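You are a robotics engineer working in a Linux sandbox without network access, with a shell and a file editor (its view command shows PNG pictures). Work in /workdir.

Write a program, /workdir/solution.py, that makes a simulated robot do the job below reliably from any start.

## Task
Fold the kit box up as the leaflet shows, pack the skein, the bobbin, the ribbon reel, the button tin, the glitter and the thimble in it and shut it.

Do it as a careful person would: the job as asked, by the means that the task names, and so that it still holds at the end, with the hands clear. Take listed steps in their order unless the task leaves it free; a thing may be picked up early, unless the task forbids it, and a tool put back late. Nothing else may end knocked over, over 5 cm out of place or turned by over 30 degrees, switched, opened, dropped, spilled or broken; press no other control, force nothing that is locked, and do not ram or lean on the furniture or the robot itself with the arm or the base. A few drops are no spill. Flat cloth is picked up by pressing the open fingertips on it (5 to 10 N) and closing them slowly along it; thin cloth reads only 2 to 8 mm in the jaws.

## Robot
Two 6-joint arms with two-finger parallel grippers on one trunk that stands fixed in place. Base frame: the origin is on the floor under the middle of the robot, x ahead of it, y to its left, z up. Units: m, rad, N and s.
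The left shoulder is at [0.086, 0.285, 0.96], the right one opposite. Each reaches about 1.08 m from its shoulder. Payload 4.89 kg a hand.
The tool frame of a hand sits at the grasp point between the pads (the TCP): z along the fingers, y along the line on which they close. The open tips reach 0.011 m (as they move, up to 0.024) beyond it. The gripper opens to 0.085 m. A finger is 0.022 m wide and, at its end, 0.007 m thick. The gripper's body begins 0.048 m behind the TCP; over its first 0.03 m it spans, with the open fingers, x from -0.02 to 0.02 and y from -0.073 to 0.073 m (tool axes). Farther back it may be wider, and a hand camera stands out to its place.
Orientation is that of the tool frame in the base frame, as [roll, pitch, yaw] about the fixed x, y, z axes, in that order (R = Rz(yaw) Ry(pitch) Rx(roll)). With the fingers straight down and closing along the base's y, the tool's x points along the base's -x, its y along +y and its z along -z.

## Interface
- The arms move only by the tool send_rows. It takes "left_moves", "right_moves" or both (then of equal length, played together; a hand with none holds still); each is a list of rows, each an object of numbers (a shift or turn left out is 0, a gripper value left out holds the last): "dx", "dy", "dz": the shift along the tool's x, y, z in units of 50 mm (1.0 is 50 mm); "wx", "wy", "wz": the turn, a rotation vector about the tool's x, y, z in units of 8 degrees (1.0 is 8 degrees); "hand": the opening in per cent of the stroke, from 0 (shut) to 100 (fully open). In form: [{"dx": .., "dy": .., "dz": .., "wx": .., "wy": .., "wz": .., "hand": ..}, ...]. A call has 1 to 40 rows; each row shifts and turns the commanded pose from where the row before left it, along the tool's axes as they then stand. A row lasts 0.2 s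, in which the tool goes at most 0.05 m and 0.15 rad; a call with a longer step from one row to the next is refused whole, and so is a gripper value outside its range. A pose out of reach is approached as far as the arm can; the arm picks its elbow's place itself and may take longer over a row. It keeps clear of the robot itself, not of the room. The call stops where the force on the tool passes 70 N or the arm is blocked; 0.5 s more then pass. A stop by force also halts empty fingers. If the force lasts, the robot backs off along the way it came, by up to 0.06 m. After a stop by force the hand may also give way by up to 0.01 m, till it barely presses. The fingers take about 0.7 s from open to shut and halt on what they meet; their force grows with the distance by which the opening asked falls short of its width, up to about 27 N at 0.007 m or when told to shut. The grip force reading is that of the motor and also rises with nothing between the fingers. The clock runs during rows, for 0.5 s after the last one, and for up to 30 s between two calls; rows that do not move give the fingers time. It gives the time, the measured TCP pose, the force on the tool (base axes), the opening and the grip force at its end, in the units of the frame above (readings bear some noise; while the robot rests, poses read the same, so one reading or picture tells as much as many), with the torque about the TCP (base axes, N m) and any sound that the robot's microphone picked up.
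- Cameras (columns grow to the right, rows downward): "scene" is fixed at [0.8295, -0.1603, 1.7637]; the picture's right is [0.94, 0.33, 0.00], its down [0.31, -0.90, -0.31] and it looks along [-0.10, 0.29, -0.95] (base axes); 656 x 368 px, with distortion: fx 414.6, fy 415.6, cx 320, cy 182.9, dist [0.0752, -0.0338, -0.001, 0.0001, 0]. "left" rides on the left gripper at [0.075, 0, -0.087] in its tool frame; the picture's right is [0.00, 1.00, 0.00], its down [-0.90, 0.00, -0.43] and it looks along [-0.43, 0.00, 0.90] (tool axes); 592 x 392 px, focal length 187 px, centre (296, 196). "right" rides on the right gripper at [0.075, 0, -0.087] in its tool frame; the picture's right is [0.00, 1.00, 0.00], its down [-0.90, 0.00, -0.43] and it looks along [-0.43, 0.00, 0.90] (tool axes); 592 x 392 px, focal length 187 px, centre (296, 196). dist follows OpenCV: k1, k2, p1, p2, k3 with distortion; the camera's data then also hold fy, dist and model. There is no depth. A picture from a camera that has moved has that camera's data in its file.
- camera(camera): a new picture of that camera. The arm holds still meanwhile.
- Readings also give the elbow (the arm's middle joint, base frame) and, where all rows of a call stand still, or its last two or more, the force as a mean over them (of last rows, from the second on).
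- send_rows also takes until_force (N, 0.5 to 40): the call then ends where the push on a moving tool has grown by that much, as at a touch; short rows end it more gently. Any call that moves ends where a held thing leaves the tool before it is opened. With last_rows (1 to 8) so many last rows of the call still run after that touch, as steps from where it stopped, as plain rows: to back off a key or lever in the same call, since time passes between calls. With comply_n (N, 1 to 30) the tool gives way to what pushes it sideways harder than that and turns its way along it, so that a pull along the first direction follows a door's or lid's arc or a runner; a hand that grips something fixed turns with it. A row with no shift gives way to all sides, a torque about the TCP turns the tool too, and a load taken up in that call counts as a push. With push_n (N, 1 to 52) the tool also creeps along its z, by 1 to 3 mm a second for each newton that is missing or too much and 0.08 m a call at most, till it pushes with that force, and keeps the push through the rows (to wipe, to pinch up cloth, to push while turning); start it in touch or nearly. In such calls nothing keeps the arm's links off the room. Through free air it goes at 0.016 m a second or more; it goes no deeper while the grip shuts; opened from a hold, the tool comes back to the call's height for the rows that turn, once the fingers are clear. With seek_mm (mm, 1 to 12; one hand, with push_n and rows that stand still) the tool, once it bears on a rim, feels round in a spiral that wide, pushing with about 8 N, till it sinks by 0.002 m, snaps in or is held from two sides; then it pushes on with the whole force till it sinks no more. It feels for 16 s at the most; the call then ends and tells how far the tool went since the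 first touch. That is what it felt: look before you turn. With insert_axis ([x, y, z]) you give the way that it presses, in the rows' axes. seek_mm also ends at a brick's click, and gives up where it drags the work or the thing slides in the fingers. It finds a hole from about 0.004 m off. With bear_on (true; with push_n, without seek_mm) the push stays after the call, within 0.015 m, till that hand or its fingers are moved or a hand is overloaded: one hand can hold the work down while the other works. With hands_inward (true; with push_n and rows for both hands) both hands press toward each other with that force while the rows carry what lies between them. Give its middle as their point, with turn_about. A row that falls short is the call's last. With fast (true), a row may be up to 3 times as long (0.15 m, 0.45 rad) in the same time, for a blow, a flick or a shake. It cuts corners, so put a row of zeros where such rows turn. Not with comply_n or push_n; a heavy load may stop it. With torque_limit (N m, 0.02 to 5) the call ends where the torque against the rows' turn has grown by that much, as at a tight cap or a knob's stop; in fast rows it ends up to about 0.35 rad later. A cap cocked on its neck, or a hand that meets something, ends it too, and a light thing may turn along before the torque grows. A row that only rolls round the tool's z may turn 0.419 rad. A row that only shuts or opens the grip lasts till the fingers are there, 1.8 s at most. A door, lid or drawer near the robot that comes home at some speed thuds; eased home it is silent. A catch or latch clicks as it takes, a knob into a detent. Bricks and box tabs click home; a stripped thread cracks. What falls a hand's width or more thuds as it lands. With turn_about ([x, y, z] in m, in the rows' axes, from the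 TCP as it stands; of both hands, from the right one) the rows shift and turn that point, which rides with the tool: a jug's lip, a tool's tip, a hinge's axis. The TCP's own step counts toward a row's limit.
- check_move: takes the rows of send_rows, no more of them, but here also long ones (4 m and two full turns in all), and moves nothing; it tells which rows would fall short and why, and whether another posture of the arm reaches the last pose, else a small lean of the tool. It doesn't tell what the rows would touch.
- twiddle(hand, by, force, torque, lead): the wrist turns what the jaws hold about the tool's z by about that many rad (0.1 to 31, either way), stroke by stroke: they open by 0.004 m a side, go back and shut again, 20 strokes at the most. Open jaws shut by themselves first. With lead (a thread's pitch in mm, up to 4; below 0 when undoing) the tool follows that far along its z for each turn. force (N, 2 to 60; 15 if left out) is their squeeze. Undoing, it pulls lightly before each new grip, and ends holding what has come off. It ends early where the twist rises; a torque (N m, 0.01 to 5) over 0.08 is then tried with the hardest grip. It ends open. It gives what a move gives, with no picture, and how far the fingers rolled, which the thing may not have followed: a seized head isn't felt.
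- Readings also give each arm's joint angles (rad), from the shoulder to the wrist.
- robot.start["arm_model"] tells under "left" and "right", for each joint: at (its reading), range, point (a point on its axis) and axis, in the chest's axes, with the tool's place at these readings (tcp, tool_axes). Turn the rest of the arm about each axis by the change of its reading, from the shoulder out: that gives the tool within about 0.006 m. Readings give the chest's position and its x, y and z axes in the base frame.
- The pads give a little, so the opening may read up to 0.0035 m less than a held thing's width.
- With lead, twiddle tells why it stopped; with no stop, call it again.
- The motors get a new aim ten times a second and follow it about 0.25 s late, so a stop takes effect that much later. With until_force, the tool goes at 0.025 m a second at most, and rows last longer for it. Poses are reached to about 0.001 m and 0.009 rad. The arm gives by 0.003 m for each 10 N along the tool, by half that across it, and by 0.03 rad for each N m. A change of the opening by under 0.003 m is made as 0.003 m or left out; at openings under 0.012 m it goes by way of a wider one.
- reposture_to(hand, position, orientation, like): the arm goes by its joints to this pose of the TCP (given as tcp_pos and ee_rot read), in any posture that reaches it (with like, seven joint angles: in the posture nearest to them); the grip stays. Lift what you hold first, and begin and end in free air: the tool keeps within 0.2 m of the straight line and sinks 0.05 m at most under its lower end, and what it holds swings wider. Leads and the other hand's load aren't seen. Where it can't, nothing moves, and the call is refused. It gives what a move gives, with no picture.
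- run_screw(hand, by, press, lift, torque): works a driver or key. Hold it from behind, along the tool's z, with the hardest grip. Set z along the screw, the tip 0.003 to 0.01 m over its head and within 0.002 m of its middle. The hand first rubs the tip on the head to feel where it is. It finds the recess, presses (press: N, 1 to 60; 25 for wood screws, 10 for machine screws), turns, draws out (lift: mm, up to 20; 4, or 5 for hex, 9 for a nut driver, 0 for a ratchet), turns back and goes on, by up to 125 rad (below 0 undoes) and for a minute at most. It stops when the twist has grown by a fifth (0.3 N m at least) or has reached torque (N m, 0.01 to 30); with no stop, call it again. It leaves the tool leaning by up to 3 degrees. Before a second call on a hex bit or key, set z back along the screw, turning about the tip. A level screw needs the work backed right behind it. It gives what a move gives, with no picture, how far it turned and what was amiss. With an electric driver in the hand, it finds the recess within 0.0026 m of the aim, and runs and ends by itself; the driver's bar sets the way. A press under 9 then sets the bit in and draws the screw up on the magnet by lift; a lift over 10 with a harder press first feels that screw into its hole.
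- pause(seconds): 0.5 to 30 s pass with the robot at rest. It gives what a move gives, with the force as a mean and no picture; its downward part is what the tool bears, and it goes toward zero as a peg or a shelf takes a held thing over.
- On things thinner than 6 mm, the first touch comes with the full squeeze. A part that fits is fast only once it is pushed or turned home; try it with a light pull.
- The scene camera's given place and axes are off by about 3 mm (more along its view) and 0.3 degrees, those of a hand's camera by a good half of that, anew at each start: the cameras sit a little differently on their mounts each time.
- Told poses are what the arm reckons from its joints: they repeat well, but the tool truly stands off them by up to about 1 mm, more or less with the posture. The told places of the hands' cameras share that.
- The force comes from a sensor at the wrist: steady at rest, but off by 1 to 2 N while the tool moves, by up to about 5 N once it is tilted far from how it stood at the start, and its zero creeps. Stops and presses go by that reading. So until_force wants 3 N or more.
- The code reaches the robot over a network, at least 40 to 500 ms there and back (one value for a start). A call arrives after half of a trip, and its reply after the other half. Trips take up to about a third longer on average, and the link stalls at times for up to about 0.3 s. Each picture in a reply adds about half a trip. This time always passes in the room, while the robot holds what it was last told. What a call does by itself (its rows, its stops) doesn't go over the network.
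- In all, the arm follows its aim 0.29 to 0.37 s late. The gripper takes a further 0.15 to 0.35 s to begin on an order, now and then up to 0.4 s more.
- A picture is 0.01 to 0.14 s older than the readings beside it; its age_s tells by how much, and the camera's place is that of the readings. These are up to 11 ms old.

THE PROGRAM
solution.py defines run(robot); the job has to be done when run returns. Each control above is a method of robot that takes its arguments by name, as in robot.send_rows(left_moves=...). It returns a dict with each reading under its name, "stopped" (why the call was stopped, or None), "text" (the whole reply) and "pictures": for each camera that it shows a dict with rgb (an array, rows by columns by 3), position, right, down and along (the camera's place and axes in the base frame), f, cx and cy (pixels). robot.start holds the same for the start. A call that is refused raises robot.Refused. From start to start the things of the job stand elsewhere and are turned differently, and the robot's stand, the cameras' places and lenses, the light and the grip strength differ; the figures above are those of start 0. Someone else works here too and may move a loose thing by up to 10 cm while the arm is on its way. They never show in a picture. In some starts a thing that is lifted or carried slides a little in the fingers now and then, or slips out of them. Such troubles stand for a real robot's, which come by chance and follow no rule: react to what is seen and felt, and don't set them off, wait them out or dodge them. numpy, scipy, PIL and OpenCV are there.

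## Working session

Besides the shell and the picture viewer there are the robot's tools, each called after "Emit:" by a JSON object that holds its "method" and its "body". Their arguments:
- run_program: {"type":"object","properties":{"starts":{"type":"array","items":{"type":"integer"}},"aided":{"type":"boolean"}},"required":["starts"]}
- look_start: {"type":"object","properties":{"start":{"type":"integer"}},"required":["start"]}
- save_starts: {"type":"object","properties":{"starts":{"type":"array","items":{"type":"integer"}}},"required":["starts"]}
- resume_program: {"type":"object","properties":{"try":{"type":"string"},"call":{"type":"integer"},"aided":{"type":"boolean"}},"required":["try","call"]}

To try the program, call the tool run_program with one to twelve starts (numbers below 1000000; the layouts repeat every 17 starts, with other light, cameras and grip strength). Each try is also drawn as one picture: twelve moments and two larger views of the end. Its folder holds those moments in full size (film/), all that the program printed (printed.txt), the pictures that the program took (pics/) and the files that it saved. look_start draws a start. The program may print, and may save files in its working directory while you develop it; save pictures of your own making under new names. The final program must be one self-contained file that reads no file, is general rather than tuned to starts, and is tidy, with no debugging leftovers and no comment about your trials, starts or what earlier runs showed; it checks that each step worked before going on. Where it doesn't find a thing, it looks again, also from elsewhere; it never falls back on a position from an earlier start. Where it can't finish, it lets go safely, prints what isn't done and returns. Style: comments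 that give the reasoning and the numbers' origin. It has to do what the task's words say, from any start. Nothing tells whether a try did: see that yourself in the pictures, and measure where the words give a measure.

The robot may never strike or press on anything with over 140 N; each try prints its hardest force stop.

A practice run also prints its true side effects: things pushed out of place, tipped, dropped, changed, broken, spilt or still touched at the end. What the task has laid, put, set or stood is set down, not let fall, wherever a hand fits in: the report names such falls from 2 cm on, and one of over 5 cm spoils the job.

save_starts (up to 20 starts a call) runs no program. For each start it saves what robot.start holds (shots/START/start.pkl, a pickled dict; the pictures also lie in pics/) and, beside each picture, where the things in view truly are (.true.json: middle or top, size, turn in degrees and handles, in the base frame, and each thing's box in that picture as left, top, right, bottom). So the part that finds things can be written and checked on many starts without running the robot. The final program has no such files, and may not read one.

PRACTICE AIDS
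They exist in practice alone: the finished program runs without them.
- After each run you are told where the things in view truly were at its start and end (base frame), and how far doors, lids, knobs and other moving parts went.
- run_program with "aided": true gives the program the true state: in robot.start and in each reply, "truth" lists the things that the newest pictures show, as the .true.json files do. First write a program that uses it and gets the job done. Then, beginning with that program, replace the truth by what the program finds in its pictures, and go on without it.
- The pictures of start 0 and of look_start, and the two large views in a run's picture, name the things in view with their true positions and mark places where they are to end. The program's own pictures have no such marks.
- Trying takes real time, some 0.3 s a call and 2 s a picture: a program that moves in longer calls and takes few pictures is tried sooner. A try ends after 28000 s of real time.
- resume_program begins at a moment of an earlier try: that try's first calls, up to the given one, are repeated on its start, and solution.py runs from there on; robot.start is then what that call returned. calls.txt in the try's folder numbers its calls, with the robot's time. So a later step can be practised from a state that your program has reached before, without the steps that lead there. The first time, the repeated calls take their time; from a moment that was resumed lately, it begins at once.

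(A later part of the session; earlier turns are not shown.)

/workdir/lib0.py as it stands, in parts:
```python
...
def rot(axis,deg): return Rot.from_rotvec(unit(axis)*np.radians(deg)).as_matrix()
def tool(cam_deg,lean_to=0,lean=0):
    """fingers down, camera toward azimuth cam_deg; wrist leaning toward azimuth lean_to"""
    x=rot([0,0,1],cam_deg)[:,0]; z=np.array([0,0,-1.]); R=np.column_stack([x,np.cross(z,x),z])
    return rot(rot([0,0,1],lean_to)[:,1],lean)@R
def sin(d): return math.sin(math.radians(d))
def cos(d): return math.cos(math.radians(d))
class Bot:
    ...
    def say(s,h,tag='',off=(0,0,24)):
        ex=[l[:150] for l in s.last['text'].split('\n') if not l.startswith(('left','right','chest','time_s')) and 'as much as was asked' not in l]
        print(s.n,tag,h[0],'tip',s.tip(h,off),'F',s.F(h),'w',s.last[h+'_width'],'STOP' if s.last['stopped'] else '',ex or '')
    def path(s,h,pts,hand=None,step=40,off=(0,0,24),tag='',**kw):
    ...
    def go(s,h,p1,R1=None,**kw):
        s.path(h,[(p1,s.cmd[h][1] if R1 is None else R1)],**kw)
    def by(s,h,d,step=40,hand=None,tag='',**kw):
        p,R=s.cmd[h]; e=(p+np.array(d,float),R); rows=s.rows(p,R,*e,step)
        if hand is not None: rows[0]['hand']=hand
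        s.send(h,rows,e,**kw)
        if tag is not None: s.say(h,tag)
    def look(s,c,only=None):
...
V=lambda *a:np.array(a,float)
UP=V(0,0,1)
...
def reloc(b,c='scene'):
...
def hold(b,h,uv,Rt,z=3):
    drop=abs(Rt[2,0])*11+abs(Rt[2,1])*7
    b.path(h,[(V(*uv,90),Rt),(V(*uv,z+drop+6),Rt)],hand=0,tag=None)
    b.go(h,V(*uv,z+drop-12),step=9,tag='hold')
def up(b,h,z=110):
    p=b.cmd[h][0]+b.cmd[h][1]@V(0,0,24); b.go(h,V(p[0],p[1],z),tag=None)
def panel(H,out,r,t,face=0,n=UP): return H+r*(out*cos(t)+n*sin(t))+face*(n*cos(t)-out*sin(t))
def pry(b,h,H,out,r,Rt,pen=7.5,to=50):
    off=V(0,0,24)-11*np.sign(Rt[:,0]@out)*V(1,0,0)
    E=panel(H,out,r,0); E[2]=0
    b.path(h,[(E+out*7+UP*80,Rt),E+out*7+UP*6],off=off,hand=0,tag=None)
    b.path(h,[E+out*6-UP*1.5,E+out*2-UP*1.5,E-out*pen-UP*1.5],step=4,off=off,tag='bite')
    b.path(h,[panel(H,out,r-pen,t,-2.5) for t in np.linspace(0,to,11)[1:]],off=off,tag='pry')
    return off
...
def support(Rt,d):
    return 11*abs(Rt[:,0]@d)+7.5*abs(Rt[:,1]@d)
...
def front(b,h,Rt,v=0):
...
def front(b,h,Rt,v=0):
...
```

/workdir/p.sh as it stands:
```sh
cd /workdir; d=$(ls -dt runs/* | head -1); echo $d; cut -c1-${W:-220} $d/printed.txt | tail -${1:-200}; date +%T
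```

```bash
cd /workdir; ls runs/009_start0 runs/010_start0; for r in 009 010; do echo == $r; sed -n '/^def run/,$p' runs/${r}_start0/solution.py 2>/dev/null; cut -c1-200 runs/${r}_start0/printed.txt; done; cut -c1-100 runs/012_start0/calls.txt | head -100
```

```text
runs/009_start0:
calls.txt
film
film.png
pics
printed.txt
solution.py

runs/010_start0:
calls.txt
film
film.png
pics
printed.txt
solution.py
== 009
def run(robot):
    b=Bot(robot)
    hold(b,L,(0,35),tool(135,150,20))
    side(b,R,-1,tool(-90))
    b.look(R)
    b.go(L,[-60,60,220],tag=None)
    Rg=tool(180,-90,10)
    b.path(R,[(V(-30,-110,100),Rg),V(-30,-97,22)],hand=45,tag=None)
    b.by(R,[0,0,0],hand=0,tag='grip')
    p,Rr=b.cmd[R]; Q=rot(UP,-13.2); d=b.B.T@V(0,-75,0)
    b.path(R,[(Q@p+d,Q@Rr)],off=(0,0,0),step=15,tag='moved')
    b.by(R,[0,0,0],hand=45,tag=None)
    up(b,R)
    reloc(b,R)
    hold(b,R,(0,-30),tool(-135,-120,20))
    side(b,L,1,tool(90))
    b.look(L)
    ear(b,L,1,1,tool(90,90,5))
    ear(b,L,1,-1,tool(90,90,5))
    b.look('scene')
2 hold l tip [ 0.6 35.   6. ] F [-2.5 -1.5 25.4] w 0.0  
4 bite r tip [   0.4 -140.9   -0.4] F [ -0.6 -15.1   3.6] w 0.0  
5 pry r tip [   0.6 -126.2   35.9] F [ -0.5 -12.    5.3] w 0.0  
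6 over r tip [  0.4 -63.3  33.6] F [ 0.2 -2.3  4.3] w 0.0  
7 held r tip [  0.4 -74.2  33.4] F [ 0.2 -1.4  4. ] w 0.0  
9 look right BOX [1.4 1.7 1. ] y103.0 t0; left side=76
12 grip r tip [-29.7 -97.1  23.3] F [-0.2 -0.1  4.2] w 0.0028  
13 moved r tip [ -68.9 -165.    46.9] F [0.2 0.9 0.1] w 0.0028  
16 look right BOX [-18.6 -74.7   2. ] y90.0 t0; left side=76
frame [625.3 154.1] -0.03
18 hold r tip [  0.7 -29.7   5.9] F [-3.4 -2.5 20.8] w 0.0  
20 bite l tip [  0.4 141.3  -0.1] F [ 1.  17.6  4.3] w 0.0  
21 pry l tip [  0.5 127.1  35.5] F [-0.  13.5  6.2] w 0.0  
22 over l tip [ 0.2 63.8 32. ] F [0.4 2.  4.2] w 0.0  
23 held l tip [ 0.1 74.7 31.8] F [0.4 1.5 4.3] w 0.0  
25 look left BOX [ 1.7 -1.1  1. ] y90.0 t0; left side=76; right side=77
27 ear11 l tip [57.1 62.7 18.2] F [ 0.7 -1.3  1. ] w 0.0  
28 look left BOX [ 1.7 -1.1  1. ] y90.0 t0; right front ear=149; left side=76; right side=74
29 held l tip [57.1 62.8 18.1] F [ 0.7 -0.5  0.9] w 0.0  
31 look left BOX [ 1.7 -1.1  1. ] y90.0 t0; left side=76; right front ear=84; right side=74
33 ear1-1 l tip [-58.   63.6  17.2] F [-1.  -1.1  1.3] w 0.0  
34 look left BOX [ 1.7 -1.1  1. ] y90.0 t0; right back ear=148; left side=76; right side=76; right front ear=84
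35 held l tip [-58.1  63.5  17.3] F [-0.9 -1.   1.4] w 0.0  
37 look left BOX [ 1.7 -1.1  1. ] y90.0 t0; left side=76; right back ear=84; right side=74; right front ear=84
38 look scene BOX [ 1.7 -1.1  1. ] y90.0 t0; left side=76; right back ear=84; right side=74; right front ear=84
== 010
def run(robot):
    b=Bot(robot); reframe(b,(0.627,0.153),0)
    b.by(R,[0,0,60],tag=None); b.cmd[R]=b.pose(R)
    b.go(R,[-20,-160,130],tool(-90,-90,5),tag=None)
    hold(b,L,(0,30),tool(135,150,20))
    b.look=lambda c:0
    ear(b,R,-1,1,tool(-90,-90,5))
    ear(b,R,-1,-1,tool(-90,-90,5))
    del b.look
    b.go(R,[-60,-120,130],tool(-135,-130,25),tag=None)
    up(b,L); b.go(L,[190,40,130],tool(90),tag=None)
    reloc(b,L)
    hold(b,R,(-30,-25),tool(-135,-130,25))
    front(b,L,tool(90))
    roll(b,L,tool(90))
    b.look('scene')
4 hold l tip [ 1.3 30.2  5.8] F [-5.2 -2.2 26.3] w 0.0  
6 ear-11 r tip [ 57.7 -62.3  19.2] F [1.7 0.7 0.4] w 0.0  
7 held r tip [ 57.6 -62.4  19.2] F [1.3 0.8 0.9] w 0.0  
10 ear-1-1 r tip [-56.9 -62.   17.3] F [-0.2  0.6  1.1] w 0.0  
11 held r tip [-56.9 -62.1  16.9] F [0.  0.5 0.9] w 0.0  
16 look left BOX [0. 0. 1.] y90.0 t0; left back ear=83; left side=73; right front ear=84; left front ear=82
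frame [626.7 153.1] 0.03
18 hold r tip [-29.5 -25.1   7. ] F [-3.6 -2.9 22.1] w 0.0  
20 bite l tip [191.9   0.8  -0.1] F [10.  -0.3  1.5] w 0.0  
21 pry l tip [185.3   1.1  34.2] F [ 5.9 -0.2  0. ] w 0.0  
22 look left BOX [0.3 0.9 1. ] y90.0 t0; inner wall=8; left back ear=83; wall top=9; left side=73; front wall=11; right back ear=84; left front ear=82
23 pry l tip [164.4   0.8  66.6] F [ 0.1  0.1 -0.4] w 0.0  
24 look left BOX [0.3 0.9 1. ] y90.0 t0; left back ear=83; left side=73; inner wall=-1; wall top=-1; front wall=1; right back ear=84; left front ear=82
25 out l tip [203.2   0.6   5.7] F [-0.2 -0.1  0.5] w 0.0  
26 look left BOX [0.3 0.9 1. ] y90.0 t0; inner wall=-1; left back ear=83; wall top=-1; left side=73; front wall=1; right back ear=84; left front ear=82
27 up l tip [77.4  0.3 91.7] F [ 0.5 -0.5  0.3] w 0.0  
28 look left BOX [0.3 0.9 1. ] y90.0 t0; left back ear=83; left side=73; left front ear=82; right front ear=84; right back ear=84; front wall=1; wall top=-1
29 over l tip [46.2  0.3 61. ] F [-0.  -0.1  0.9] w 0.0  
30 look left BOX [0.3 0.9 1. ] y90.0 t0; left back ear=83; left side=73; left front ear=82; right front ear=84; front wall=1; right back ear=84; wall top=-1
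31 open l tip [75.6  0.3 58.6] F [-0.5 -0.2  0.2] w 0.0444  
32 look left BOX [0.3 0.9 1. ] y90.0 t0; left back ear=83; left side=73; left front ear=82; right front ear=84; front wall=1; wall top=-1; right back ear=84
33 down30 l tip [72.4  0.2 33.9] F [-0.5  0.   0.8] w 0.0424  
34 look left BOX [0.3 0.9 1. ] y90.0 t0; left back ear=83; front wall=1; left side=73; left front ear=82; right front ear=84; wall top=-1; inner wall=-1
35 down54 l tip [76.3  0.7 23.6] F [-0.3 -0.1  0.5] w 0.0328  
36 look left BOX [0.3 0.9 1. ] y90.0 t0; front wall=1; left back ear=83; left front ear=82; right front ear=84; left side=73; wall top=-1; inner wall=-1
37 down72 l tip [81.   0.8 18.9] F [-0.3 -0.4  0.2] w 0.0224  
38 look left BOX [0.3 0.9 1. ] y90.0 t0; front wall=1; left back ear=83; left front ear=82; right front ear=84; wall top=-1; left side=73; inner wall=-1
39 down90 l tip [85.3  0.9 16.4] F [-0.5 -0.4  0.4] w 0.0116  
40 look left BOX [0.3 0.9 1. ] y90.0 t0; front wall=1; left back ear=83; wall top=-1; left front ear=82; right front ear=84; left side=73; inner wall=-1
41 pinch l tip [84.4  0.8 16.2] F [-0.3 -0.2  0.2] w 0.0  
42 held l tip [84.4  0.8 16.3] F [-0.2 -0.6  0.6] w 0.0  
43 look left BOX [0.3 0.9 1. ] y90.0 t0; front wall=1; left back ear=83; wall top=-1; left front ear=82; right front ear=84; left side=73; inner wall=-1
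44  l tip [84.1  0.7 16.7] F [-0.2 -0.6  0.2] w 0.034  
46 look left BOX [1.3 0.9 1. ] y90.0 t0; left back ear=83; left side=73; right back ear=84; left front ear=82; right front ear=84; front wall=1; right side=74
47 look scene BOX [1.3 0.9 1. ] y90.0 t0; left back ear=83; left side=73; right back ear=84; left front ear=82; right front ear=84; front wall=1; right side=74
1 2.5 s send_rows
2 3.6 s send_rows
3 7.5 s send_rows
4 9.5 s send_rows
5 12.2 s send_rows
6 17.3 s send_rows
7 23.1 s pause
8 25.6 s send_rows
9 25.7 s camera
10 27.7 s send_rows
11 31.4 s send_rows
12 32.9 s send_rows
13 34.6 s send_rows
14 36.1 s send_rows
15 37.5 s send_rows
16 37.6 s camera
17 40.1 s send_rows
18 41.3 s send_rows
19 44.2 s send_rows
20 46.1 s send_rows
21 48.9 s send_rows
22 54.0 s send_rows
23 59.6 s pause
24 62.1 s send_rows
25 62.2 s camera
26 64.2 s send_rows
27 68.3 s send_rows
28 68.4 s camera
29 71.1 s pause
30 73.4 s send_rows
31 73.5 s camera
32 76.0 s send_rows
33 80.2 s send_rows
34 80.2 s camera
35 82.9 s pause
36 85.2 s send_rows
37 85.3 s camera
38 85.5 s camera
39 86.7 s send_rows
40 88.8 s send_rows
41 91.3 s send_rows
42 92.4 s send_rows
43 94.4 s send_rows
44 98.5 s send_rows
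45 101.1 s pause
46 104.2 s send_rows
47 106.6 s send_rows
48 110.7 s send_rows
49 113.3 s pause
50 115.6 s send_rows
51 117.7 s send_rows
52 119.0 s send_rows
53 121.2 s send_rows
54 121.2 s camera
55 123.9 s send_rows
56 125.0 s send_rows
57 126.7 s send_rows
58 128.6 s send_rows
59 131.5 s send_rows
60 133.3 s send_rows
61 138.4 s send_rows
62 138.5 s camera
63 140.3 s send_rows
64 140.4 s camera
65 146.7 s send_rows
66 146.8 s camera
67 148.2 s send_rows
68 148.3 s camera
69 149.7 s send_rows
70 149.8 s camera
71 151.1 s send_rows
72 151.2 s camera
73 152.8 s send_rows
74 153.0 s camera
75 154.9 s send_rows
76 155.1 s camera
77 156.0 s send_rows
78 156.1 s camera
79 157.1 s send_rows
80 158.0 s send_rows
81 158.2 s camera
82 159.1 s send_rows
83 160.0 s send_rows
84 160.1 s camera
85 161.1 s send_rows
86 162.0 s send_rows
87 162.1 s camera
88 162.2 s camera
```

```bash
cd /workdir; cat >> lib0.py <<'EOF'
def side(b,h,s,Rt,u=0,t1=156):
    H=V(u,s*91.5,1.5); out=V(0,s,0)
    off=pry(b,h,H,out,50.7,Rt); over(b,h,H,out,50.7,off,20,t1,41,5)
def over(b,h,H,out,r,off,t0,t1,rho,secs):
    P=[panel(H,out,r+8,52,-2),panel(H,out,r+10,t0)+V(0,0,-4),panel(H,out,r+10,t0)*V(1,1,0)+V(0,0,5)]
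    for t in np.arange(t0,t1,7).tolist()+[t1]:
        q=panel(H,out,r,t,-1.5)-UP*(r-rho) if t<90 else panel(H,out,rho,t,-1.5)
        q[2]=max(q[2],4); P.append(q)
    b.path(h,P,off=off,step=20,tag='over'); b.look(h); wait(b,h,secs-1)
    b.path(h,[panel(H,out,rho,t,-2) for t in np.arange(t1,100,-15)]+[panel(H,out,rho,95,-20),panel(H,out,rho,95,-20)+UP*50],off=off,step=20,tag=None)
def ear(b,h,s,e,Rt,t1=150,secs=2,t0=-30):
    H=V(e*83,s*92.5,18); out=V(e,0,0); n=V(0,-s,0)
    def at(t,rho=38,gap=0):
        m=-(n*cos(t)-out*sin(t)); return panel(H,out,rho,t,0,n)+m*(1.5+gap+support(Rt,m))
    b.path(h,[(at(t0,gap=8)+UP*70,Rt),at(t0,gap=8)]+[at(t) for t in np.arange(t0,t1+1,12)],tag=f'ear{s}{e}',step=30)
    wait(b,h,secs)
    b.path(h,[at(t) for t in np.arange(t1,75,-20)]+[at(70),at(70)+UP*70],tag=None,step=25)
STATE=None
_init=Bot.__init__
def init2(s,robot,*a,**k):
    _init(s,robot,*a,**k)
    if STATE:
        extra=s.last is not robot.start
        s.n=STATE['n']+extra; s.o=np.array(STATE['o']); s.B=np.array(STATE['B']); s.cmd={h:(np.array(p),np.array(r)) for h,(p,r) in STATE['cmd'].items()}
def keep(s):
    open('state.txt','a').write(repr(dict(n=s.n,o=s.o.tolist(),B=s.B.tolist(),cmd={h:(p.tolist(),r.tolist()) for h,(p,r) in s.cmd.items()}))+'\n')
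Bot.__init__=init2
def wrap(name):
    f=getattr(Bot,name)
    def g(s,*a,**k):
        r=f(s,*a,**k); keep(s); return r
    setattr(Bot,name,g)
wrap('send'); wrap('look')
_wait=wait
def wait(b,h,t): _wait(b,h,t); keep(b)
EOF
cat > mk.py <<'EOF'
import sys,glob
# mk.py exp.py [run call]
s=open('/workdir/lib0.py').read()
if len(sys.argv)>2:
    d=glob.glob(f'/workdir/runs/{sys.argv[2]}*')[0]
    st=[eval(l) for l in open(d+'/state.txt')]
    s+='STATE='+repr([x for x in st if x['n']==int(sys.argv[3])][-1])+'\n'
open('/workdir/solution.py','w').write(s+open(sys.argv[1]).read())
EOF
cat > e.py <<'EOF'
def run(robot):
    b=Bot(robot)
    hold(b,L,(0,35),tool(135,150,20))
    side(b,R,-1,tool(-90))
    b.look(R)
    b.go(L,[-60,60,220],tag=None)
    Rg=tool(180,-90,2)
    b.path(R,[(V(-30,-96,100),Rg),V(-30,-92.5,24)],hand=45,tag=None)
    b.by(R,[0,0,0],hand=0,tag='grip')
    p,Rr=b.cmd[R]; Q=rot(UP,-13.2); d=b.B.T@V(-30,-75,0)
    b.path(R,[(Q@p+d,Q@Rr)],off=(0,0,0),step=15,tag='moved')
    b.by(R,[0,0,0],hand=45,tag=None)
    up(b,R)
    reloc(b,R)
    hold(b,R,(0,-30),tool(-135,-120,20))
    side(b,L,1,tool(90))
    b.look(L)
    ear(b,L,1,1,tool(90,90,5))
    ear(b,L,1,-1,tool(90,90,5)); b.look(L)
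    b.go(L,[-60,120,130],tag=None)
    up(b,R); b.go(R,[-20,-160,130],tool(-90,-90,5),tag=None)
    hold(b,L,(0,30),tool(135,150,20))
    ear(b,R,-1,1,tool(-90,-90,5))
    ear(b,R,-1,-1,tool(-90,-90,5))
    b.go(R,[-60,-120,130],tool(-135,-130,25),tag=None)
    up(b,L); b.go(L,[190,40,130],tool(90),tag=None)
    reloc(b,L)
    hold(b,R,(-30,-25),tool(-135,-130,25))
    front(b,L,tool(90))
EOF
python3 mk.py e.py
```

```text
(no output)
```

Emit:
{"method": "run_program", "body": {"starts": [0], "aided": true}}

```text
start 0: the program ran to its end; ended at 136 s after 57 calls; force stops 0; side effects: kit box is still touched; kit box inner is still touched; picture: runs/013_start0/film.png
truly, at the start (base frame, m): kit box middle [0.626, 0.231, 0.741], turned 103.0 degrees; skein middle [1.079, 0.239, 0.756], turned -86.0 degrees; kit box inside top [0.625, 0.231, 0.743], turned 103.0 degrees; bobbin middle [0.88, 0.362, 0.753], turned 143.0 degrees; ribbon reel middle [1.035, 0.065, 0.749], turned 67.0 degrees; button tin middle [0.951, 0.15, 0.75], turned -91.0 degrees; glitter middle [0.825, 0.07, 0.752], turned -24.0 degrees; thimble middle [1.004, 0.141, 0.751], turned 42.0 degrees; leaflet middle [0.735, 0.502, 0.873], turned 2.0 degrees; kit box left back ear middle [0.544, 0.092, 0.741], turned to 0.0 degrees (shut 90.0, open 0.0); kit box right side middle [0.6, 0.345, 0.741], turned to 0.0 degrees (shut 90.0, open 0.0); kit box left lid wing middle [0.433, 0.077, 0.741], turned to 0.0 degrees (shut 90.0, open 0.0); kit box right front ear middle [0.71, 0.371, 0.741], turned to -0.0 degrees (shut 90.0, open 0.0); kit box right back ear middle [0.491, 0.32, 0.741], turned to 0.0 degrees (shut 90.0, open 0.0); kit box left side middle [0.653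, 0.117, 0.741], turned to 0.0 degrees (shut 90.0, open 0.0); kit box front wall middle [0.736, 0.257, 0.741], turned to -0.0 degrees (shut 90.0, open 0.0)
truly, at the end (base frame, m): kit box middle [0.597, 0.155, 0.741], turned 90.0 degrees; skein middle [1.079, 0.239, 0.756], turned -86.0 degrees; kit box inside top [0.595, 0.155, 0.743], turned 90.0 degrees; bobbin middle [0.88, 0.362, 0.753], turned 143.0 degrees; ribbon reel middle [1.035, 0.065, 0.749], turned 67.0 degrees; button tin middle [0.951, 0.15, 0.75], turned -91.0 degrees; glitter middle [0.825, 0.07, 0.752], turned -24.0 degrees; thimble middle [1.004, 0.141, 0.751], turned 42.0 degrees; kit box inner wall middle [0.653, 0.155, 0.802], turned to 47.0 degrees (shut 90.0, open 0.0); kit box wall top middle [0.68, 0.156, 0.795], turned to 33.0 degrees (shut 90.0, open 0.0); kit box left back ear middle [0.509, 0.086, 0.772], turned to 80.5 degrees (shut 90.0, open 0.0); kit box front wall middle [0.683, 0.156, 0.767], turned to 91.3 degrees (shut 90.0, open 0.0); kit box left side middle [0.597, 0.059, 0.767], turned to 79.6 degrees (shut 90.0, open 0.0); kit box back wall middle [0.484, 0.155, 0.741], turned to 0.1 degrees (shut 90.0, open 0.0); kit box left front ear middle [0.677, 0.088, 0.772], turned to 95.8 degrees (shut 90.0, open 0.0); kit box right front ear middle [0.677, 0.223, 0.772], turned to 95.5 degrees (shut 90.0, open 0.0)
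truly, parts that move: kit box left back ear turns from 90 (shut) to 0 (open) degrees: 0 at the start, -26.2 to 143.4 on the way, 80.5 at the end; kit box right side turns from 90 (shut) to 0 (open) degrees: 0 at the start, 0 to 147.3 on the way, 80.1 at the end; kit box left lid wing turns from 90 (shut) to 0 (open) degrees: 0 at the start, 0 to 0 on the way, 0 at the end; kit box right front ear turns from 90 (shut) to 0 (open) degrees: -0 at the start, -29.7 to 149.8 on the way, 95.5 at the end; kit box right back ear turns from 90 (shut) to 0 (open) degrees: 0 at the start, -29.6 to 146.8 on the way, 82.3 at the end; kit box left side turns from 90 (shut) to 0 (open) degrees: 0 at the start, 0 to 145.7 on the way, 79.6 at the end; kit box front wall turns from 90 (shut) to 0 (open) degrees: -0 at the start, -0.1 to 91.3 on the way, 91.3 at the end; kit box back wall turns from 90 (shut) to 0 (open) degrees: -0 at the start, -0 to 0.1 on the way, 0.1 at the end
[ -0.5 -12.    5.3] w 0.0  
6 over r tip [  0.2 -57.   27.2] F [-1.9 -8.1 12. ] w 0.0  
7   look right BOX [1.4 1.7 1. ] y103.0 t0; left back ear=-17; left front ear=-17; left side=143
8 held r tip [  0.4 -66.9  25.5] F [-0.9 -5.1  9.4] w 0.0  
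10   look right BOX [1.4 1.7 1. ] y103.0 t0; left back ear=-11; left front ear=-11; left side=84
13 grip r tip [-30.2 -92.5  24.6] F [-0.1 -0.3  1.1] w 0.0028  
14 moved r tip [ -96.6 -150.6   48.6] F [-0.1 -0.4  0.6] w 0.0028  
17   look right BOX [-46.3 -66.2   2. ] y90.0 t0; left back ear=-11; left front ear=-11; left side=84
frame [596.4 155.8] -0.08
19 hold r tip [  0.1 -30.    6. ] F [-1.2 -1.8 19.6] w 0.0  
21 bite l tip [  0.3 140.9  -0.2] F [ 0.3 15.7  4.4] w 0.0  
22 pry l tip [  0.1 127.   34.9] F [-0.7 13.1  5.5] w 0.0  
23 over l tip [ 0.1 57.5 25.9] F [-1.8  7.6 14.9] w 0.0  
24   look left BOX [ 1.6 -2.8  1. ] y90.0 t0; left back ear=-11; left front ear=-11; left side=84; right back ear=-21; right front ear=-21; right side=145
25 held l tip [ 0.3 67.3 24.1] F [-1.1  3.8 11.8] w 0.0  
27   look left BOX [ 1.6 -1.8  1. ] y90.0 t0; left back ear=-11; left front ear=-11; left side=84; right back ear=-13; right front ear=-13; right side=85
28 ear11 l tip [57.1 60.5 18. ] F [ 0.8 -1.1  0.4] w 0.0  
29 held l tip [57.1 60.5 18. ] F [ 0.6 -1.   0.9] w 0.0  
31 ear1-1 l tip [-58.6  61.   18.7] F [-1.3 -0.8  0.7] w 0.0  
32 held l tip [-58.5  61.1  18.7] F [-1.  -0.9  0.8] w 0.0  
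34   look left BOX [ 1.6 -1.8  1. ] y90.0 t0; left back ear=-11; left front ear=-11; left side=84; right back ear=82; right front ear=84; right side=80
39 hold l tip [ 0.5 30.1  5.9] F [-4.5  0.3 23.9] w 0.0  
40 ear-11 r tip [ 56.7 -61.3  19. ] F [0.9 0.9 0.6] w 0.0  
41 held r tip [ 56.8 -61.3  19. ] F [0.7 0.7 0.6] w 0.0  
43 ear-1-1 r tip [-58.1 -60.9  19.8] F [-1.1  0.5  0.4] w 0.0  
44 held r tip [-58.1 -60.9  19.8] F [-0.6  0.9  0.7] w 0.0  
49   look left BOX [ 1.6 -1.8  1. ] y90.0 t0; left back ear=81; left front ear=83; left side=80; right front ear=84
frame [597.7 154.1] 0.03
51 hold r tip [-30.2 -24.6   6.7] F [-2.5 -2.4 21.8] w 0.0  
53 bite l tip [189.8   1.8  -0.2] F [15.9  1.6  0.9] w 0.0  
54 pry l tip [166.1   2.1  43.8] F [8.3 1.3 6.1] w 0.0  
55 out l tip [201.1   1.    4.4] F [-0.1 -0.2  0.3] w 0.0  
56 over l tip [44.3  0.3 64.1] F [-0.3  0.9  5.2] w 0.0  
57   look left BOX [-0.7  0.9  1. ] y90.0 t0; front wall=91; inner wall=47; left back ear=80; left front ear=96; left side=80; right front ear=96; wall top=33
```

```bash
cd /workdir; W=230 ./p.sh 80; ls runs/013*
```

```text
runs/013_start0
2 hold l tip [ 0.6 35.   6. ] F [-2.5 -1.5 25.4] w 0.0  
4 bite r tip [   0.4 -140.9   -0.4] F [ -0.6 -15.1   3.6] w 0.0  
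5 pry r tip [   0.6 -126.2   35.9] F [ -0.5 -12.    5.3] w 0.0  
6 over r tip [  0.2 -57.   27.2] F [-1.9 -8.1 12. ] w 0.0  
7   look right BOX [1.4 1.7 1. ] y103.0 t0; left back ear=-17; left front ear=-17; left side=143
8 held r tip [  0.4 -66.9  25.5] F [-0.9 -5.1  9.4] w 0.0  
10   look right BOX [1.4 1.7 1. ] y103.0 t0; left back ear=-11; left front ear=-11; left side=84
13 grip r tip [-30.2 -92.5  24.6] F [-0.1 -0.3  1.1] w 0.0028  
14 moved r tip [ -96.6 -150.6   48.6] F [-0.1 -0.4  0.6] w 0.0028  
17   look right BOX [-46.3 -66.2   2. ] y90.0 t0; left back ear=-11; left front ear=-11; left side=84
frame [596.4 155.8] -0.08
19 hold r tip [  0.1 -30.    6. ] F [-1.2 -1.8 19.6] w 0.0  
21 bite l tip [  0.3 140.9  -0.2] F [ 0.3 15.7  4.4] w 0.0  
22 pry l tip [  0.1 127.   34.9] F [-0.7 13.1  5.5] w 0.0  
23 over l tip [ 0.1 57.5 25.9] F [-1.8  7.6 14.9] w 0.0  
24   look left BOX [ 1.6 -2.8  1. ] y90.0 t0; left back ear=-11; left front ear=-11; left side=84; right back ear=-21; right front ear=-21; right side=145
25 held l tip [ 0.3 67.3 24.1] F [-1.1  3.8 11.8] w 0.0  
27   look left BOX [ 1.6 -1.8  1. ] y90.0 t0; left back ear=-11; left front ear=-11; left side=84; right back ear=-13; right front ear=-13; right side=85
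28 ear11 l tip [57.1 60.5 18. ] F [ 0.8 -1.1  0.4] w 0.0  
29 held l tip [57.1 60.5 18. ] F [ 0.6 -1.   0.9] w 0.0  
31 ear1-1 l tip [-58.6  61.   18.7] F [-1.3 -0.8  0.7] w 0.0  
32 held l tip [-58.5  61.1  18.7] F [-1.  -0.9  0.8] w 0.0  
34   look left BOX [ 1.6 -1.8  1. ] y90.0 t0; left back ear=-11; left front ear=-11; left side=84; right back ear=82; right front ear=84; right side=80
39 hold l tip [ 0.5 30.1  5.9] F [-4.5  0.3 23.9] w 0.0  
40 ear-11 r tip [ 56.7 -61.3  19. ] F [0.9 0.9 0.6] w 0.0  
41 held r tip [ 56.8 -61.3  19. ] F [0.7 0.7 0.6] w 0.0  
43 ear-1-1 r tip [-58.1 -60.9  19.8] F [-1.1  0.5  0.4] w 0.0  
44 held r tip [-58.1 -60.9  19.8] F [-0.6  0.9  0.7] w 0.0  
49   look left BOX [ 1.6 -1.8  1. ] y90.0 t0; left back ear=81; left front ear=83; left side=80; right front ear=84
frame [597.7 154.1] 0.03
51 hold r tip [-30.2 -24.6   6.7] F [-2.5 -2.4 21.8] w 0.0  
53 bite l tip [189.8   1.8  -0.2] F [15.9  1.6  0.9] w 0.0  
54 pry l tip [166.1   2.1  43.8] F [8.3 1.3 6.1] w 0.0  
55 out l tip [201.1   1.    4.4] F [-0.1 -0.2  0.3] w 0.0  
56 over l tip [44.3  0.3 64.1] F [-0.3  0.9  5.2] w 0.0  
57   look left BOX [-0.7  0.9  1. ] y90.0 t0; front wall=91; inner wall=47; left back ear=80; left front ear=96; left side=80; right front ear=96; wall top=33
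23:04:54
calls.txt
film
film.png
pics
printed.txt
solution.py
state.txt
```

```bash
cd /workdir; cat > e.py <<'EOF'
def run(robot):
    b=Bot(robot); b.only=('wall','side','front ear')
    off=V(0,7*np.sign(tool(90)[0,1]),24)
    def c(be,rho=37,deep=2.5):
        Hh=V(81,0,59-6*max(0,be-20)/70)
        return Hh+rho*V(-cos(be),0,-sin(be))+(1.5-deep)*V(-sin(be),0,cos(be))
    b.path(L,[(c(0,33),tool(90,180,5))],off=off,step=10,tag='b0'); b.look(L)
    b.path(L,[(c(10,36),tool(90,180,10))],off=off,step=10,tag='b10'); b.look(L)
    b.path(L,[(c(20,38),tool(90,180,15))],off=off,step=10,tag='b20'); b.look(L)
    Rr=tool(0,-90,35)
    b.path(R,[V(-40,-40,100),V(-20,-150,110),(V(120,-120,100),Rr),V(115,-10,60),V(112,0,14)],tag='round')
    b.path(R,[V(99,0,14)],step=5,tag='back'); b.look(L)
    for grp in ((28,36),(44,50),(56,62),(68,74),(80,85),(90,),):
        b.path(L,[c(be,40) for be in grp],off=off,step=10,tag=f'b{grp[-1]}'); b.say(R); b.look(L)
    b.by(L,[3,0,0],tag='more'); b.by(R,[-2,0,0],tag='more'); b.look(L)
    b.by(L,[1,0,-7],step=2,tag='drag'); b.look(L)
EOF
python3 mk.py e.py 013 57
```

```text
(no output)
```

Emit:
{"method": "resume_program", "body": {"try": "runs/013_start0", "call": 57, "aided": true}}

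```text
start 0: the program ran to its end; ended at 158 s after 26 calls; force stops 0; side effects: kit box front is still touched; kit box inner is still touched; picture: runs/014_start0/film.png
truly, at the start (base frame, m): kit box middle [0.626, 0.231, 0.741], turned 103.0 degrees; skein middle [1.079, 0.239, 0.756], turned -86.0 degrees; kit box inside top [0.625, 0.231, 0.743], turned 103.0 degrees; bobbin middle [0.88, 0.362, 0.753], turned 143.0 degrees; ribbon reel middle [1.035, 0.065, 0.749], turned 67.0 degrees; button tin middle [0.951, 0.15, 0.75], turned -91.0 degrees; glitter middle [0.825, 0.07, 0.752], turned -24.0 degrees; thimble middle [1.004, 0.141, 0.751], turned 42.0 degrees; leaflet middle [0.735, 0.502, 0.873], turned 2.0 degrees; kit box left back ear middle [0.544, 0.092, 0.741], turned to 0.0 degrees (shut 90.0, open 0.0); kit box right side middle [0.6, 0.345, 0.741], turned to 0.0 degrees (shut 90.0, open 0.0); kit box left lid wing middle [0.433, 0.077, 0.741], turned to 0.0 degrees (shut 90.0, open 0.0); kit box right front ear middle [0.71, 0.371, 0.741], turned to -0.0 degrees (shut 90.0, open 0.0); kit box right back ear middle [0.491, 0.32, 0.741], turned to 0.0 degrees (shut 90.0, open 0.0); kit box left side middle [0.653, 0.117, 0.741], turned to 0.0 degrees (shut 90.0, open 0.0); kit box front wall middle [0.736, 0.257, 0.741], turned to -0.0 degrees (shut 90.0, open 0.0)
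truly, at the end (base frame, m): kit box middle [0.604, 0.16, 0.743], turned 85.0 degrees; skein middle [1.079, 0.239, 0.756], turned -86.0 degrees; kit box inside top [0.603, 0.16, 0.745], turned 85.0 degrees; bobbin middle [0.88, 0.362, 0.753], turned 143.0 degrees; ribbon reel middle [1.035, 0.065, 0.749], turned 67.0 degrees; button tin middle [0.951, 0.15, 0.75], turned -91.0 degrees; glitter middle [0.825, 0.07, 0.752], turned -24.0 degrees; thimble middle [1.004, 0.141, 0.751], turned 42.0 degrees; kit box inner wall middle [0.681, 0.153, 0.772], turned to 122.3 degrees (shut 90.0, open 0.0); kit box front wall middle [0.691, 0.152, 0.767], turned to 90.4 degrees (shut 90.0, open 0.0); kit box wall top middle [0.689, 0.152, 0.795], turned to 47.2 degrees (shut 90.0, open 0.0); kit box right front ear middle [0.694, 0.215, 0.768], turned to 89.9 degrees (shut 90.0, open 0.0); kit box left side middle [0.596, 0.068, 0.769], turned to 87.3 degrees (shut 90.0, open 0.0); kit box right side middle [0.614, 0.252, 0.769], turned to 87.3 degrees (shut 90.0, open 0.0); kit box left back ear middle [0.511, 0.104, 0.771], turned to 80.4 degrees (shut 90.0, open 0.0); kit box back wall middle [0.493, 0.171, 0.744], turned to -1.2 degrees (shut 90.0, open 0.0)
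truly, parts that move: kit box left back ear turns from 90 (shut) to 0 (open) degrees: 0 at the start, -26.2 to 143.4 on the way, 80.4 at the end; kit box right side turns from 90 (shut) to 0 (open) degrees: 0 at the start, 0 to 147.3 on the way, 87.3 at the end; kit box left lid wing turns from 90 (shut) to 0 (open) degrees: 0 at the start, 0 to 0 on the way, 0 at the end; kit box right front ear turns from 90 (shut) to 0 (open) degrees: -0 at the start, -29.7 to 149.8 on the way, 89.9 at the end; kit box right back ear turns from 90 (shut) to 0 (open) degrees: 0 at the start, -29.6 to 146.8 on the way, 82.3 at the end; kit box left side turns from 90 (shut) to 0 (open) degrees: 0 at the start, 0 to 145.7 on the way, 87.3 at the end; kit box front wall turns from 90 (shut) to 0 (open) degrees: -0 at the start, -0.1 to 91.4 on the way, 90.4 at the end; kit box back wall turns from 90 (shut) to 0 (open) degrees: -0 at the start, -1.2 to 0.1 on the way, -1.2 at the end
.9  1. ] y90.0 t0; front wall=91; inner wall=83; left front ear=93; left side=81; right front ear=93; wall top=22
64 round r tip [111.1   0.5  14.5] F [0.7 0.9 1.7] w 0.0  
65 back r tip [99.  -0.8 15.1] F [ 4.3 -0.1  2.6] w 0.0  
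66   look left BOX [-2.7  1.9  1. ] y89.0 t0; front wall=91; inner wall=85; left front ear=93; left side=82; right front ear=93; right side=82; wall top=26
67 b36 l tip [48.4  0.5 39.6] F [-6.2  0.7 12.7] w 0.0  
67  r tip [99.2 -0.7 15.1] F [4.9 0.5 1.7] w 0.0  
68   look left BOX [-2.7  1.9  1. ] y89.0 t0; front wall=91; inner wall=97; left front ear=92; left side=82; right front ear=92; right side=82; wall top=23
69 b50 l tip [53.4  0.2 33.6] F [-11.8   0.5  19.3] w 0.0  
69  r tip [100.4  -0.6  15.1] F [9.6 1.5 0.9] w 0.0  
70   look left BOX [-2.7  1.9  1. ] y89.0 t0; front wall=89; inner wall=105; left front ear=90; left side=83; right front ear=90; right side=83; wall top=26
71 b62 l tip [59.1  0.  28.3] F [-18.5   1.   21.1] w 0.0  
71  r tip [101.3  -1.1  15.2] F [12.6  0.8  0. ] w 0.0  
72   look left BOX [-0.7  1.9  1. ] y89.0 t0; front wall=89; inner wall=110; left front ear=90; left side=84; right front ear=90; right side=84; wall top=31
73 b74 l tip [66.4  0.  25.1] F [-19.    1.9  15.5] w 0.0  
73  r tip [103.   -2.7  13.3] F [17.6 -3.1 -0.8] w 0.0  
74   look left BOX [3.3 4.9 1. ] y86.0 t0; front wall=89; inner wall=112; left front ear=90; left side=86; right front ear=90; right side=86; wall top=37
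75 b85 l tip [72.6 -0.6 22.3] F [-33.5   1.2  18.4] w 0.0  
75  r tip [105.2  -3.5  11.4] F [30.4  1.2 -2.8] w 0.0  
76   look left BOX [6.3 5.9 2. ] y85.0 t0; front wall=90; inner wall=115; left front ear=90; left side=86; right front ear=90; right side=86; wall top=41
77 b90 l tip [75.5 -0.9 21. ] F [-34.8   0.7  16. ] w 0.0  
77  r tip [105.7  -3.9  10.4] F [33.7  1.2 -4.3] w 0.0  
78   look left BOX [7.3 5.9 3. ] y85.0 t1; front wall=90; inner wall=119; left front ear=90; left side=87; right front ear=90; right side=87; wall top=42
79 more l tip [70.8 -1.1 18.3] F [-37.6  -1.1  14.9] w 0.0  
80 more r tip [105.1  -4.5  10.1] F [39.7  2.4 -6.3] w 0.0  
81   look left BOX [6.3 5.9 4. ] y85.0 t2; front wall=90; inner wall=122; left front ear=90; left side=87; right front ear=90; right side=87; wall top=42
82 drag l tip [72.3 -1.3 16.8] F [-40.5   1.3  24.5] w 0.0  
83   look left BOX [6.3 5.9 3. ] y85.0 t1; front wall=90; inner wall=122; left front ear=90; left side=87; right front ear=90; right side=87; wall top=47
```

```bash
cd /workdir; W=190 ./p.sh 80
```

```text
runs/014_start0
58 b0 l tip [48.3  0.6 59.5] F [ 2.1 -0.3  3.8] w 0.0  
59   look left BOX [-0.7  0.9  1. ] y90.0 t0; front wall=91; inner wall=57; left front ear=96; left side=80; right front ear=96; wall top=32
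60 b10 l tip [46.   0.5 55.2] F [ 2.8 -1.1  7.1] w 0.0  
61   look left BOX [-0.7  0.9  1. ] y90.0 t0; front wall=91; inner wall=70; left front ear=95; left side=80; right front ear=95; wall top=27
62 b20 l tip [45.9  0.5 49.7] F [1.6 0.7 8.9] w 0.0  
63   look left BOX [-0.7  0.9  1. ] y90.0 t0; front wall=91; inner wall=83; left front ear=93; left side=81; right front ear=93; wall top=22
64 round r tip [111.1   0.5  14.5] F [0.7 0.9 1.7] w 0.0  
65 back r tip [99.  -0.8 15.1] F [ 4.3 -0.1  2.6] w 0.0  
66   look left BOX [-2.7  1.9  1. ] y89.0 t0; front wall=91; inner wall=85; left front ear=93; left side=82; right front ear=93; right side=82; wall top=26
67 b36 l tip [48.4  0.5 39.6] F [-6.2  0.7 12.7] w 0.0  
67  r tip [99.2 -0.7 15.1] F [4.9 0.5 1.7] w 0.0  
68   look left BOX [-2.7  1.9  1. ] y89.0 t0; front wall=91; inner wall=97; left front ear=92; left side=82; right front ear=92; right side=82; wall top=23
69 b50 l tip [53.4  0.2 33.6] F [-11.8   0.5  19.3] w 0.0  
69  r tip [100.4  -0.6  15.1] F [9.6 1.5 0.9] w 0.0  
70   look left BOX [-2.7  1.9  1. ] y89.0 t0; front wall=89; inner wall=105; left front ear=90; left side=83; right front ear=90; right side=83; wall top=26
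71 b62 l tip [59.1  0.  28.3] F [-18.5   1.   21.1] w 0.0  
71  r tip [101.3  -1.1  15.2] F [12.6  0.8  0. ] w 0.0  
72   look left BOX [-0.7  1.9  1. ] y89.0 t0; front wall=89; inner wall=110; left front ear=90; left side=84; right front ear=90; right side=84; wall top=31
73 b74 l tip [66.4  0.  25.1] F [-19.    1.9  15.5] w 0.0  
73  r tip [103.   -2.7  13.3] F [17.6 -3.1 -0.8] w 0.0  
74   look left BOX [3.3 4.9 1. ] y86.0 t0; front wall=89; inner wall=112; left front ear=90; left side=86; right front ear=90; right side=86; wall top=37
75 b85 l tip [72.6 -0.6 22.3] F [-33.5   1.2  18.4] w 0.0  
75  r tip [105.2  -3.5  11.4] F [30.4  1.2 -2.8] w 0.0  
76   look left BOX [6.3 5.9 2. ] y85.0 t0; front wall=90; inner wall=115; left front ear=90; left side=86; right front ear=90; right side=86; wall top=41
77 b90 l tip [75.5 -0.9 21. ] F [-34.8   0.7  16. ] w 0.0  
77  r tip [105.7  -3.9  10.4] F [33.7  1.2 -4.3] w 0.0  
78   look left BOX [7.3 5.9 3. ] y85.0 t1; front wall=90; inner wall=119; left front ear=90; left side=87; right front ear=90; right side=87; wall top=42
79 more l tip [70.8 -1.1 18.3] F [-37.6  -1.1  14.9] w 0.0  
80 more r tip [105.1  -4.5  10.1] F [39.7  2.4 -6.3] w 0.0  
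81   look left BOX [6.3 5.9 4. ] y85.0 t2; front wall=90; inner wall=122; left front ear=90; left side=87; right front ear=90; right side=87; wall top=42
82 drag l tip [72.3 -1.3 16.8] F [-40.5   1.3  24.5] w 0.0  
83   look left BOX [6.3 5.9 3. ] y85.0 t1; front wall=90; inner wall=122; left front ear=90; left side=87; right front ear=90; right side=87; wall top=47
23:08:34
```

```bash
cd /workdir; cat >> lib0.py <<'EOF'
def side(b,h,s,Rt,u=0,t1=172):
    H=V(u,s*91.5,1.5); out=V(0,s,0)
    off=pry(b,h,H,out,50.7,Rt); over(b,h,H,out,50.7,off,20,t1,43,5)
EOF
cat > e.py <<'EOF'
def run(robot):
    b=Bot(robot)
    hold(b,L,(0,35),tool(135,150,20))
    side(b,R,-1,tool(-90))
    b.look(R)
    b.go(L,[-60,60,220],tag=None)
    Rg=tool(180,-90,0)
    b.path(R,[(V(-30,-91,100),Rg),V(-30,-91.5,24)],hand=45,tag=None)
    b.by(R,[0,0,0],hand=0,tag='grip')
    p,Rr=b.cmd[R]; Q=rot(UP,-13.2); d=b.B.T@V(-30,-75,0)
    b.path(R,[(Q@p+d,Q@Rr)],off=(0,0,0),step=15,tag='moved')
    b.by(R,[0,0,0],hand=45,tag=None)
    up(b,R)
    reloc(b,R)
    hold(b,R,(0,-30),tool(-135,-120,20))
    side(b,L,1,tool(90))
    b.look(L)
    ear(b,L,1,1,tool(90,90,5),t0=-50)
    ear(b,L,1,-1,tool(90,90,5),t0=-50); b.look(L)
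    b.go(L,[-60,120,130],tag=None)
    up(b,R); b.go(R,[-20,-160,130],tool(-90,-90,5),tag=None)
    hold(b,L,(0,30),tool(135,150,20))
    ear(b,R,-1,1,tool(-90,-90,5),t0=-50)
    ear(b,R,-1,-1,tool(-90,-90,5),t0=-50)
    b.go(R,[-60,-120,130],tool(-135,-130,25),tag=None)
    up(b,L); b.go(L,[190,40,130],tool(90),tag=None)
    reloc(b,L)
    hold(b,R,(-30,-25),tool(-135,-130,25))
    front(b,L,tool(90))
    b.only=('wall','side','front ear')
    b.path(L,[V(65,0,63),V(77,0,63)],step=6,tag='apex'); b.look(L)
    for u,z in ((76.5,57),(76,53),(75,49),(74,45),(74,41)):
        b.path(L,[V(u,0,z)],step=3,tag=f'z{z}'); b.look(L)
EOF
python3 mk.py e.py
```

```text
(no output)
```

Emit:
{"method": "run_program", "body": {"starts": [0], "aided": true}}

```text
start 0: the program ran to its end; ended at 146 s after 69 calls; force stops 0; side effects: kit box is still touched; kit box inner is still touched; picture: runs/015_start0/film.png
truly, at the start (base frame, m): kit box middle [0.626, 0.231, 0.741], turned 103.0 degrees; skein middle [1.079, 0.239, 0.756], turned -86.0 degrees; kit box inside top [0.625, 0.231, 0.743], turned 103.0 degrees; bobbin middle [0.88, 0.362, 0.753], turned 143.0 degrees; ribbon reel middle [1.035, 0.065, 0.749], turned 67.0 degrees; button tin middle [0.951, 0.15, 0.75], turned -91.0 degrees; glitter middle [0.825, 0.07, 0.752], turned -24.0 degrees; thimble middle [1.004, 0.141, 0.751], turned 42.0 degrees; leaflet middle [0.735, 0.502, 0.873], turned 2.0 degrees; kit box left back ear middle [0.544, 0.092, 0.741], turned to 0.0 degrees (shut 90.0, open 0.0); kit box right side middle [0.6, 0.345, 0.741], turned to 0.0 degrees (shut 90.0, open 0.0); kit box left lid wing middle [0.433, 0.077, 0.741], turned to 0.0 degrees (shut 90.0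, open 0.0); kit box right front ear middle [0.71, 0.371, 0.741], turned to -0.0 degrees (shut 90.0, open 0.0); kit box right back ear middle [0.491, 0.32, 0.741], turned to 0.0 degrees (shut 90.0, open 0.0); kit box left side middle [0.653, 0.117, 0.741], turned to 0.0 degrees (shut 90.0, open 0.0); kit box front wall middle [0.736, 0.257, 0.741], turned to -0.0 degrees (shut 90.0, open 0.0)
truly, at the end (base frame, m): kit box middle [0.596, 0.157, 0.741], turned 90.0 degrees; skein middle [1.079, 0.239, 0.756], turned -86.0 degrees; kit box inside top [0.594, 0.157, 0.743], turned 90.0 degrees; bobbin middle [0.88, 0.362, 0.753], turned 143.0 degrees; ribbon reel middle [1.035, 0.065, 0.749], turned 67.0 degrees; button tin middle [0.951, 0.15, 0.75], turned -91.0 degrees; glitter middle [0.825, 0.07, 0.752], turned -24.0 degrees; thimble middle [1.004, 0.141, 0.751], turned 42.0 degrees; kit box inner wall middle [0.675, 0.158, 0.792], turned to 37.9 degrees (shut 90.0, open 0.0); kit box wall top middle [0.702, 0.158, 0.789], turned to 77.2 degrees (shut 90.0, open 0.0); kit box front wall middle [0.694, 0.158, 0.765], turned to 63.8 degrees (shut 90.0, open 0.0); kit box left back ear middle [0.508, 0.094, 0.767], turned to 79.8 degrees (shut 90.0, open 0.0); kit box left side middle [0.596, 0.066, 0.767], turned to 90.1 degrees (shut 90.0, open 0.0); kit box left front ear middle [0.68, 0.095, 0.767], turned to 88.2 degrees (shut 90.0, open 0.0); kit box right front ear middle [0.68, 0.22, 0.767], turned to 88.2 degrees (shut 90.0, open 0.0); kit box back wall middle [0.484, 0.157, 0.741], turned to 0.1 degrees (shut 90.0, open 0.0)
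truly, parts that move: kit box left back ear turns from 90 (shut) to 0 (open) degrees: 0 at the start, -75 to 142 on the way, 79.8 at the end; kit box right side turns from 90 (shut) to 0 (open) degrees: 0 at the start, 0 to 161.1 on the way, 83.8 at the end; kit box left lid wing turns from 90 (shut) to 0 (open) degrees: 0 at the start, 0 to 0 on the way, 0 at the end; kit box right front ear turns from 90 (shut) to 0 (open) degrees: -0 at the start, -78.9 to 145.2 on the way, 88.2 at the end; kit box right back ear turns from 90 (shut) to 0 (open) degrees: 0 at the start, -78.8 to 143.1 on the way, 80.5 at the end; kit box left side turns from 90 (shut) to 0 (open) degrees: 0 at the start, 0 to 159.9 on the way, 90.1 at the end; kit box front wall turns from 90 (shut) to 0 (open) degrees: -0 at the start, -0.1 to 90.4 on the way, 63.8 at the end; kit box back wall turns from 90 (shut) to 0 (open) degrees: -0 at the start, -0 to 0.2 on the way, 0.1 at the end
r=-43; right front ear=-43; right side=93
28 ear11 l tip [62.  57.5 18.1] F [ 1.  -0.9  0.7] w 0.0  
29 held l tip [62.1 57.5 18.1] F [ 0.7 -0.7  0.7] w 0.0  
31 ear1-1 l tip [-61.8  57.4  18.4] F [-0.9 -0.8  1.3] w 0.0  
32 held l tip [-61.8  57.6  18.5] F [-0.7 -0.9  0.7] w 0.0  
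34   look left BOX [ 2.  -0.2  1. ] y90.0 t0; left back ear=-40; left front ear=-40; left side=90; right back ear=81; right front ear=82; right side=84
39 hold l tip [ 1.5 30.   5.9] F [-3.  -1.3 25.2] w 0.0  
40 ear-11 r tip [ 61.9 -57.8  19.2] F [0.9 0.4 1.3] w 0.0  
41 held r tip [ 62.  -57.8  19. ] F [1.2 0.  1.4] w 0.0  
43 ear-1-1 r tip [-62.2 -56.7  18.9] F [-0.5  0.3  0.7] w 0.0  
44 held r tip [-62.4 -56.7  18.9] F [-0.3  0.5  0.7] w 0.0  
49   look left BOX [ 1.  -0.2  1. ] y90.0 t0; left back ear=80; left front ear=81; left side=83; right front ear=82
frame [596.  156.1] 0.0
51 hold r tip [-29.8 -24.2   6.7] F [-3.7 -3.7 23.1] w 0.0  
53 bite l tip [190.8   1.8  -0.3] F [15.9  0.5  1.4] w 0.0  
54 pry l tip [167.1   2.1  43.8] F [9.3 2.  7. ] w 0.0  
55 out l tip [202.5   1.1   3.5] F [-0.2 -0.5  0.6] w 0.0  
56 over l tip [45.4  0.4 63.7] F [-0.9 -0.5  5.3] w 0.0  
57   look left BOX [0.  0.9 1. ] y90.0 t0; front wall=90; inner wall=34; left back ear=80; left front ear=94; left side=83; right front ear=94; wall top=46
58 apex l tip [77.1  0.5 64.5] F [-1.   0.4  4. ] w 0.0  
59   look left BOX [0.  0.9 1. ] y90.0 t0; front wall=64; inner wall=34; left front ear=85; left side=83; right front ear=85; wall top=62
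60 z57 l tip [76.3  0.4 60.6] F [-1.8  0.3  8.6] w 0.0  
61   look left BOX [0.  0.9 1. ] y90.0 t0; front wall=64; inner wall=34; left front ear=85; left side=84; right front ear=85; wall top=69
62 z53 l tip [75.9  0.6 58.5] F [-1.6  0.9 11.4] w 0.0  
63   look left BOX [0.  0.9 1. ] y90.0 t0; front wall=64; inner wall=36; left front ear=86; left side=85; right front ear=86; wall top=71
64 z49 l tip [74.8  0.4 53.6] F [-3.2  1.3 11.9] w 0.0  
65   look left BOX [0.  0.9 1. ] y90.0 t0; front wall=64; inner wall=38; left front ear=88; left side=90; right front ear=88; wall top=77
66 z45 l tip [74.7  0.4 53.1] F [-2.7  1.3 18.9] w 0.0  
67   look left BOX [0.  0.9 1. ] y90.0 t0; front wall=64; inner wall=38; left front ear=88; left side=90; right front ear=88; wall top=77
68 z41 l tip [74.7  0.5 52.8] F [-4.6  1.9 25.9] w 0.0  
69   look left BOX [0.  0.9 1. ] y90.0 t0; front wall=64; inner wall=38; left front ear=88; left side=90; right front ear=88; wall top=77
```

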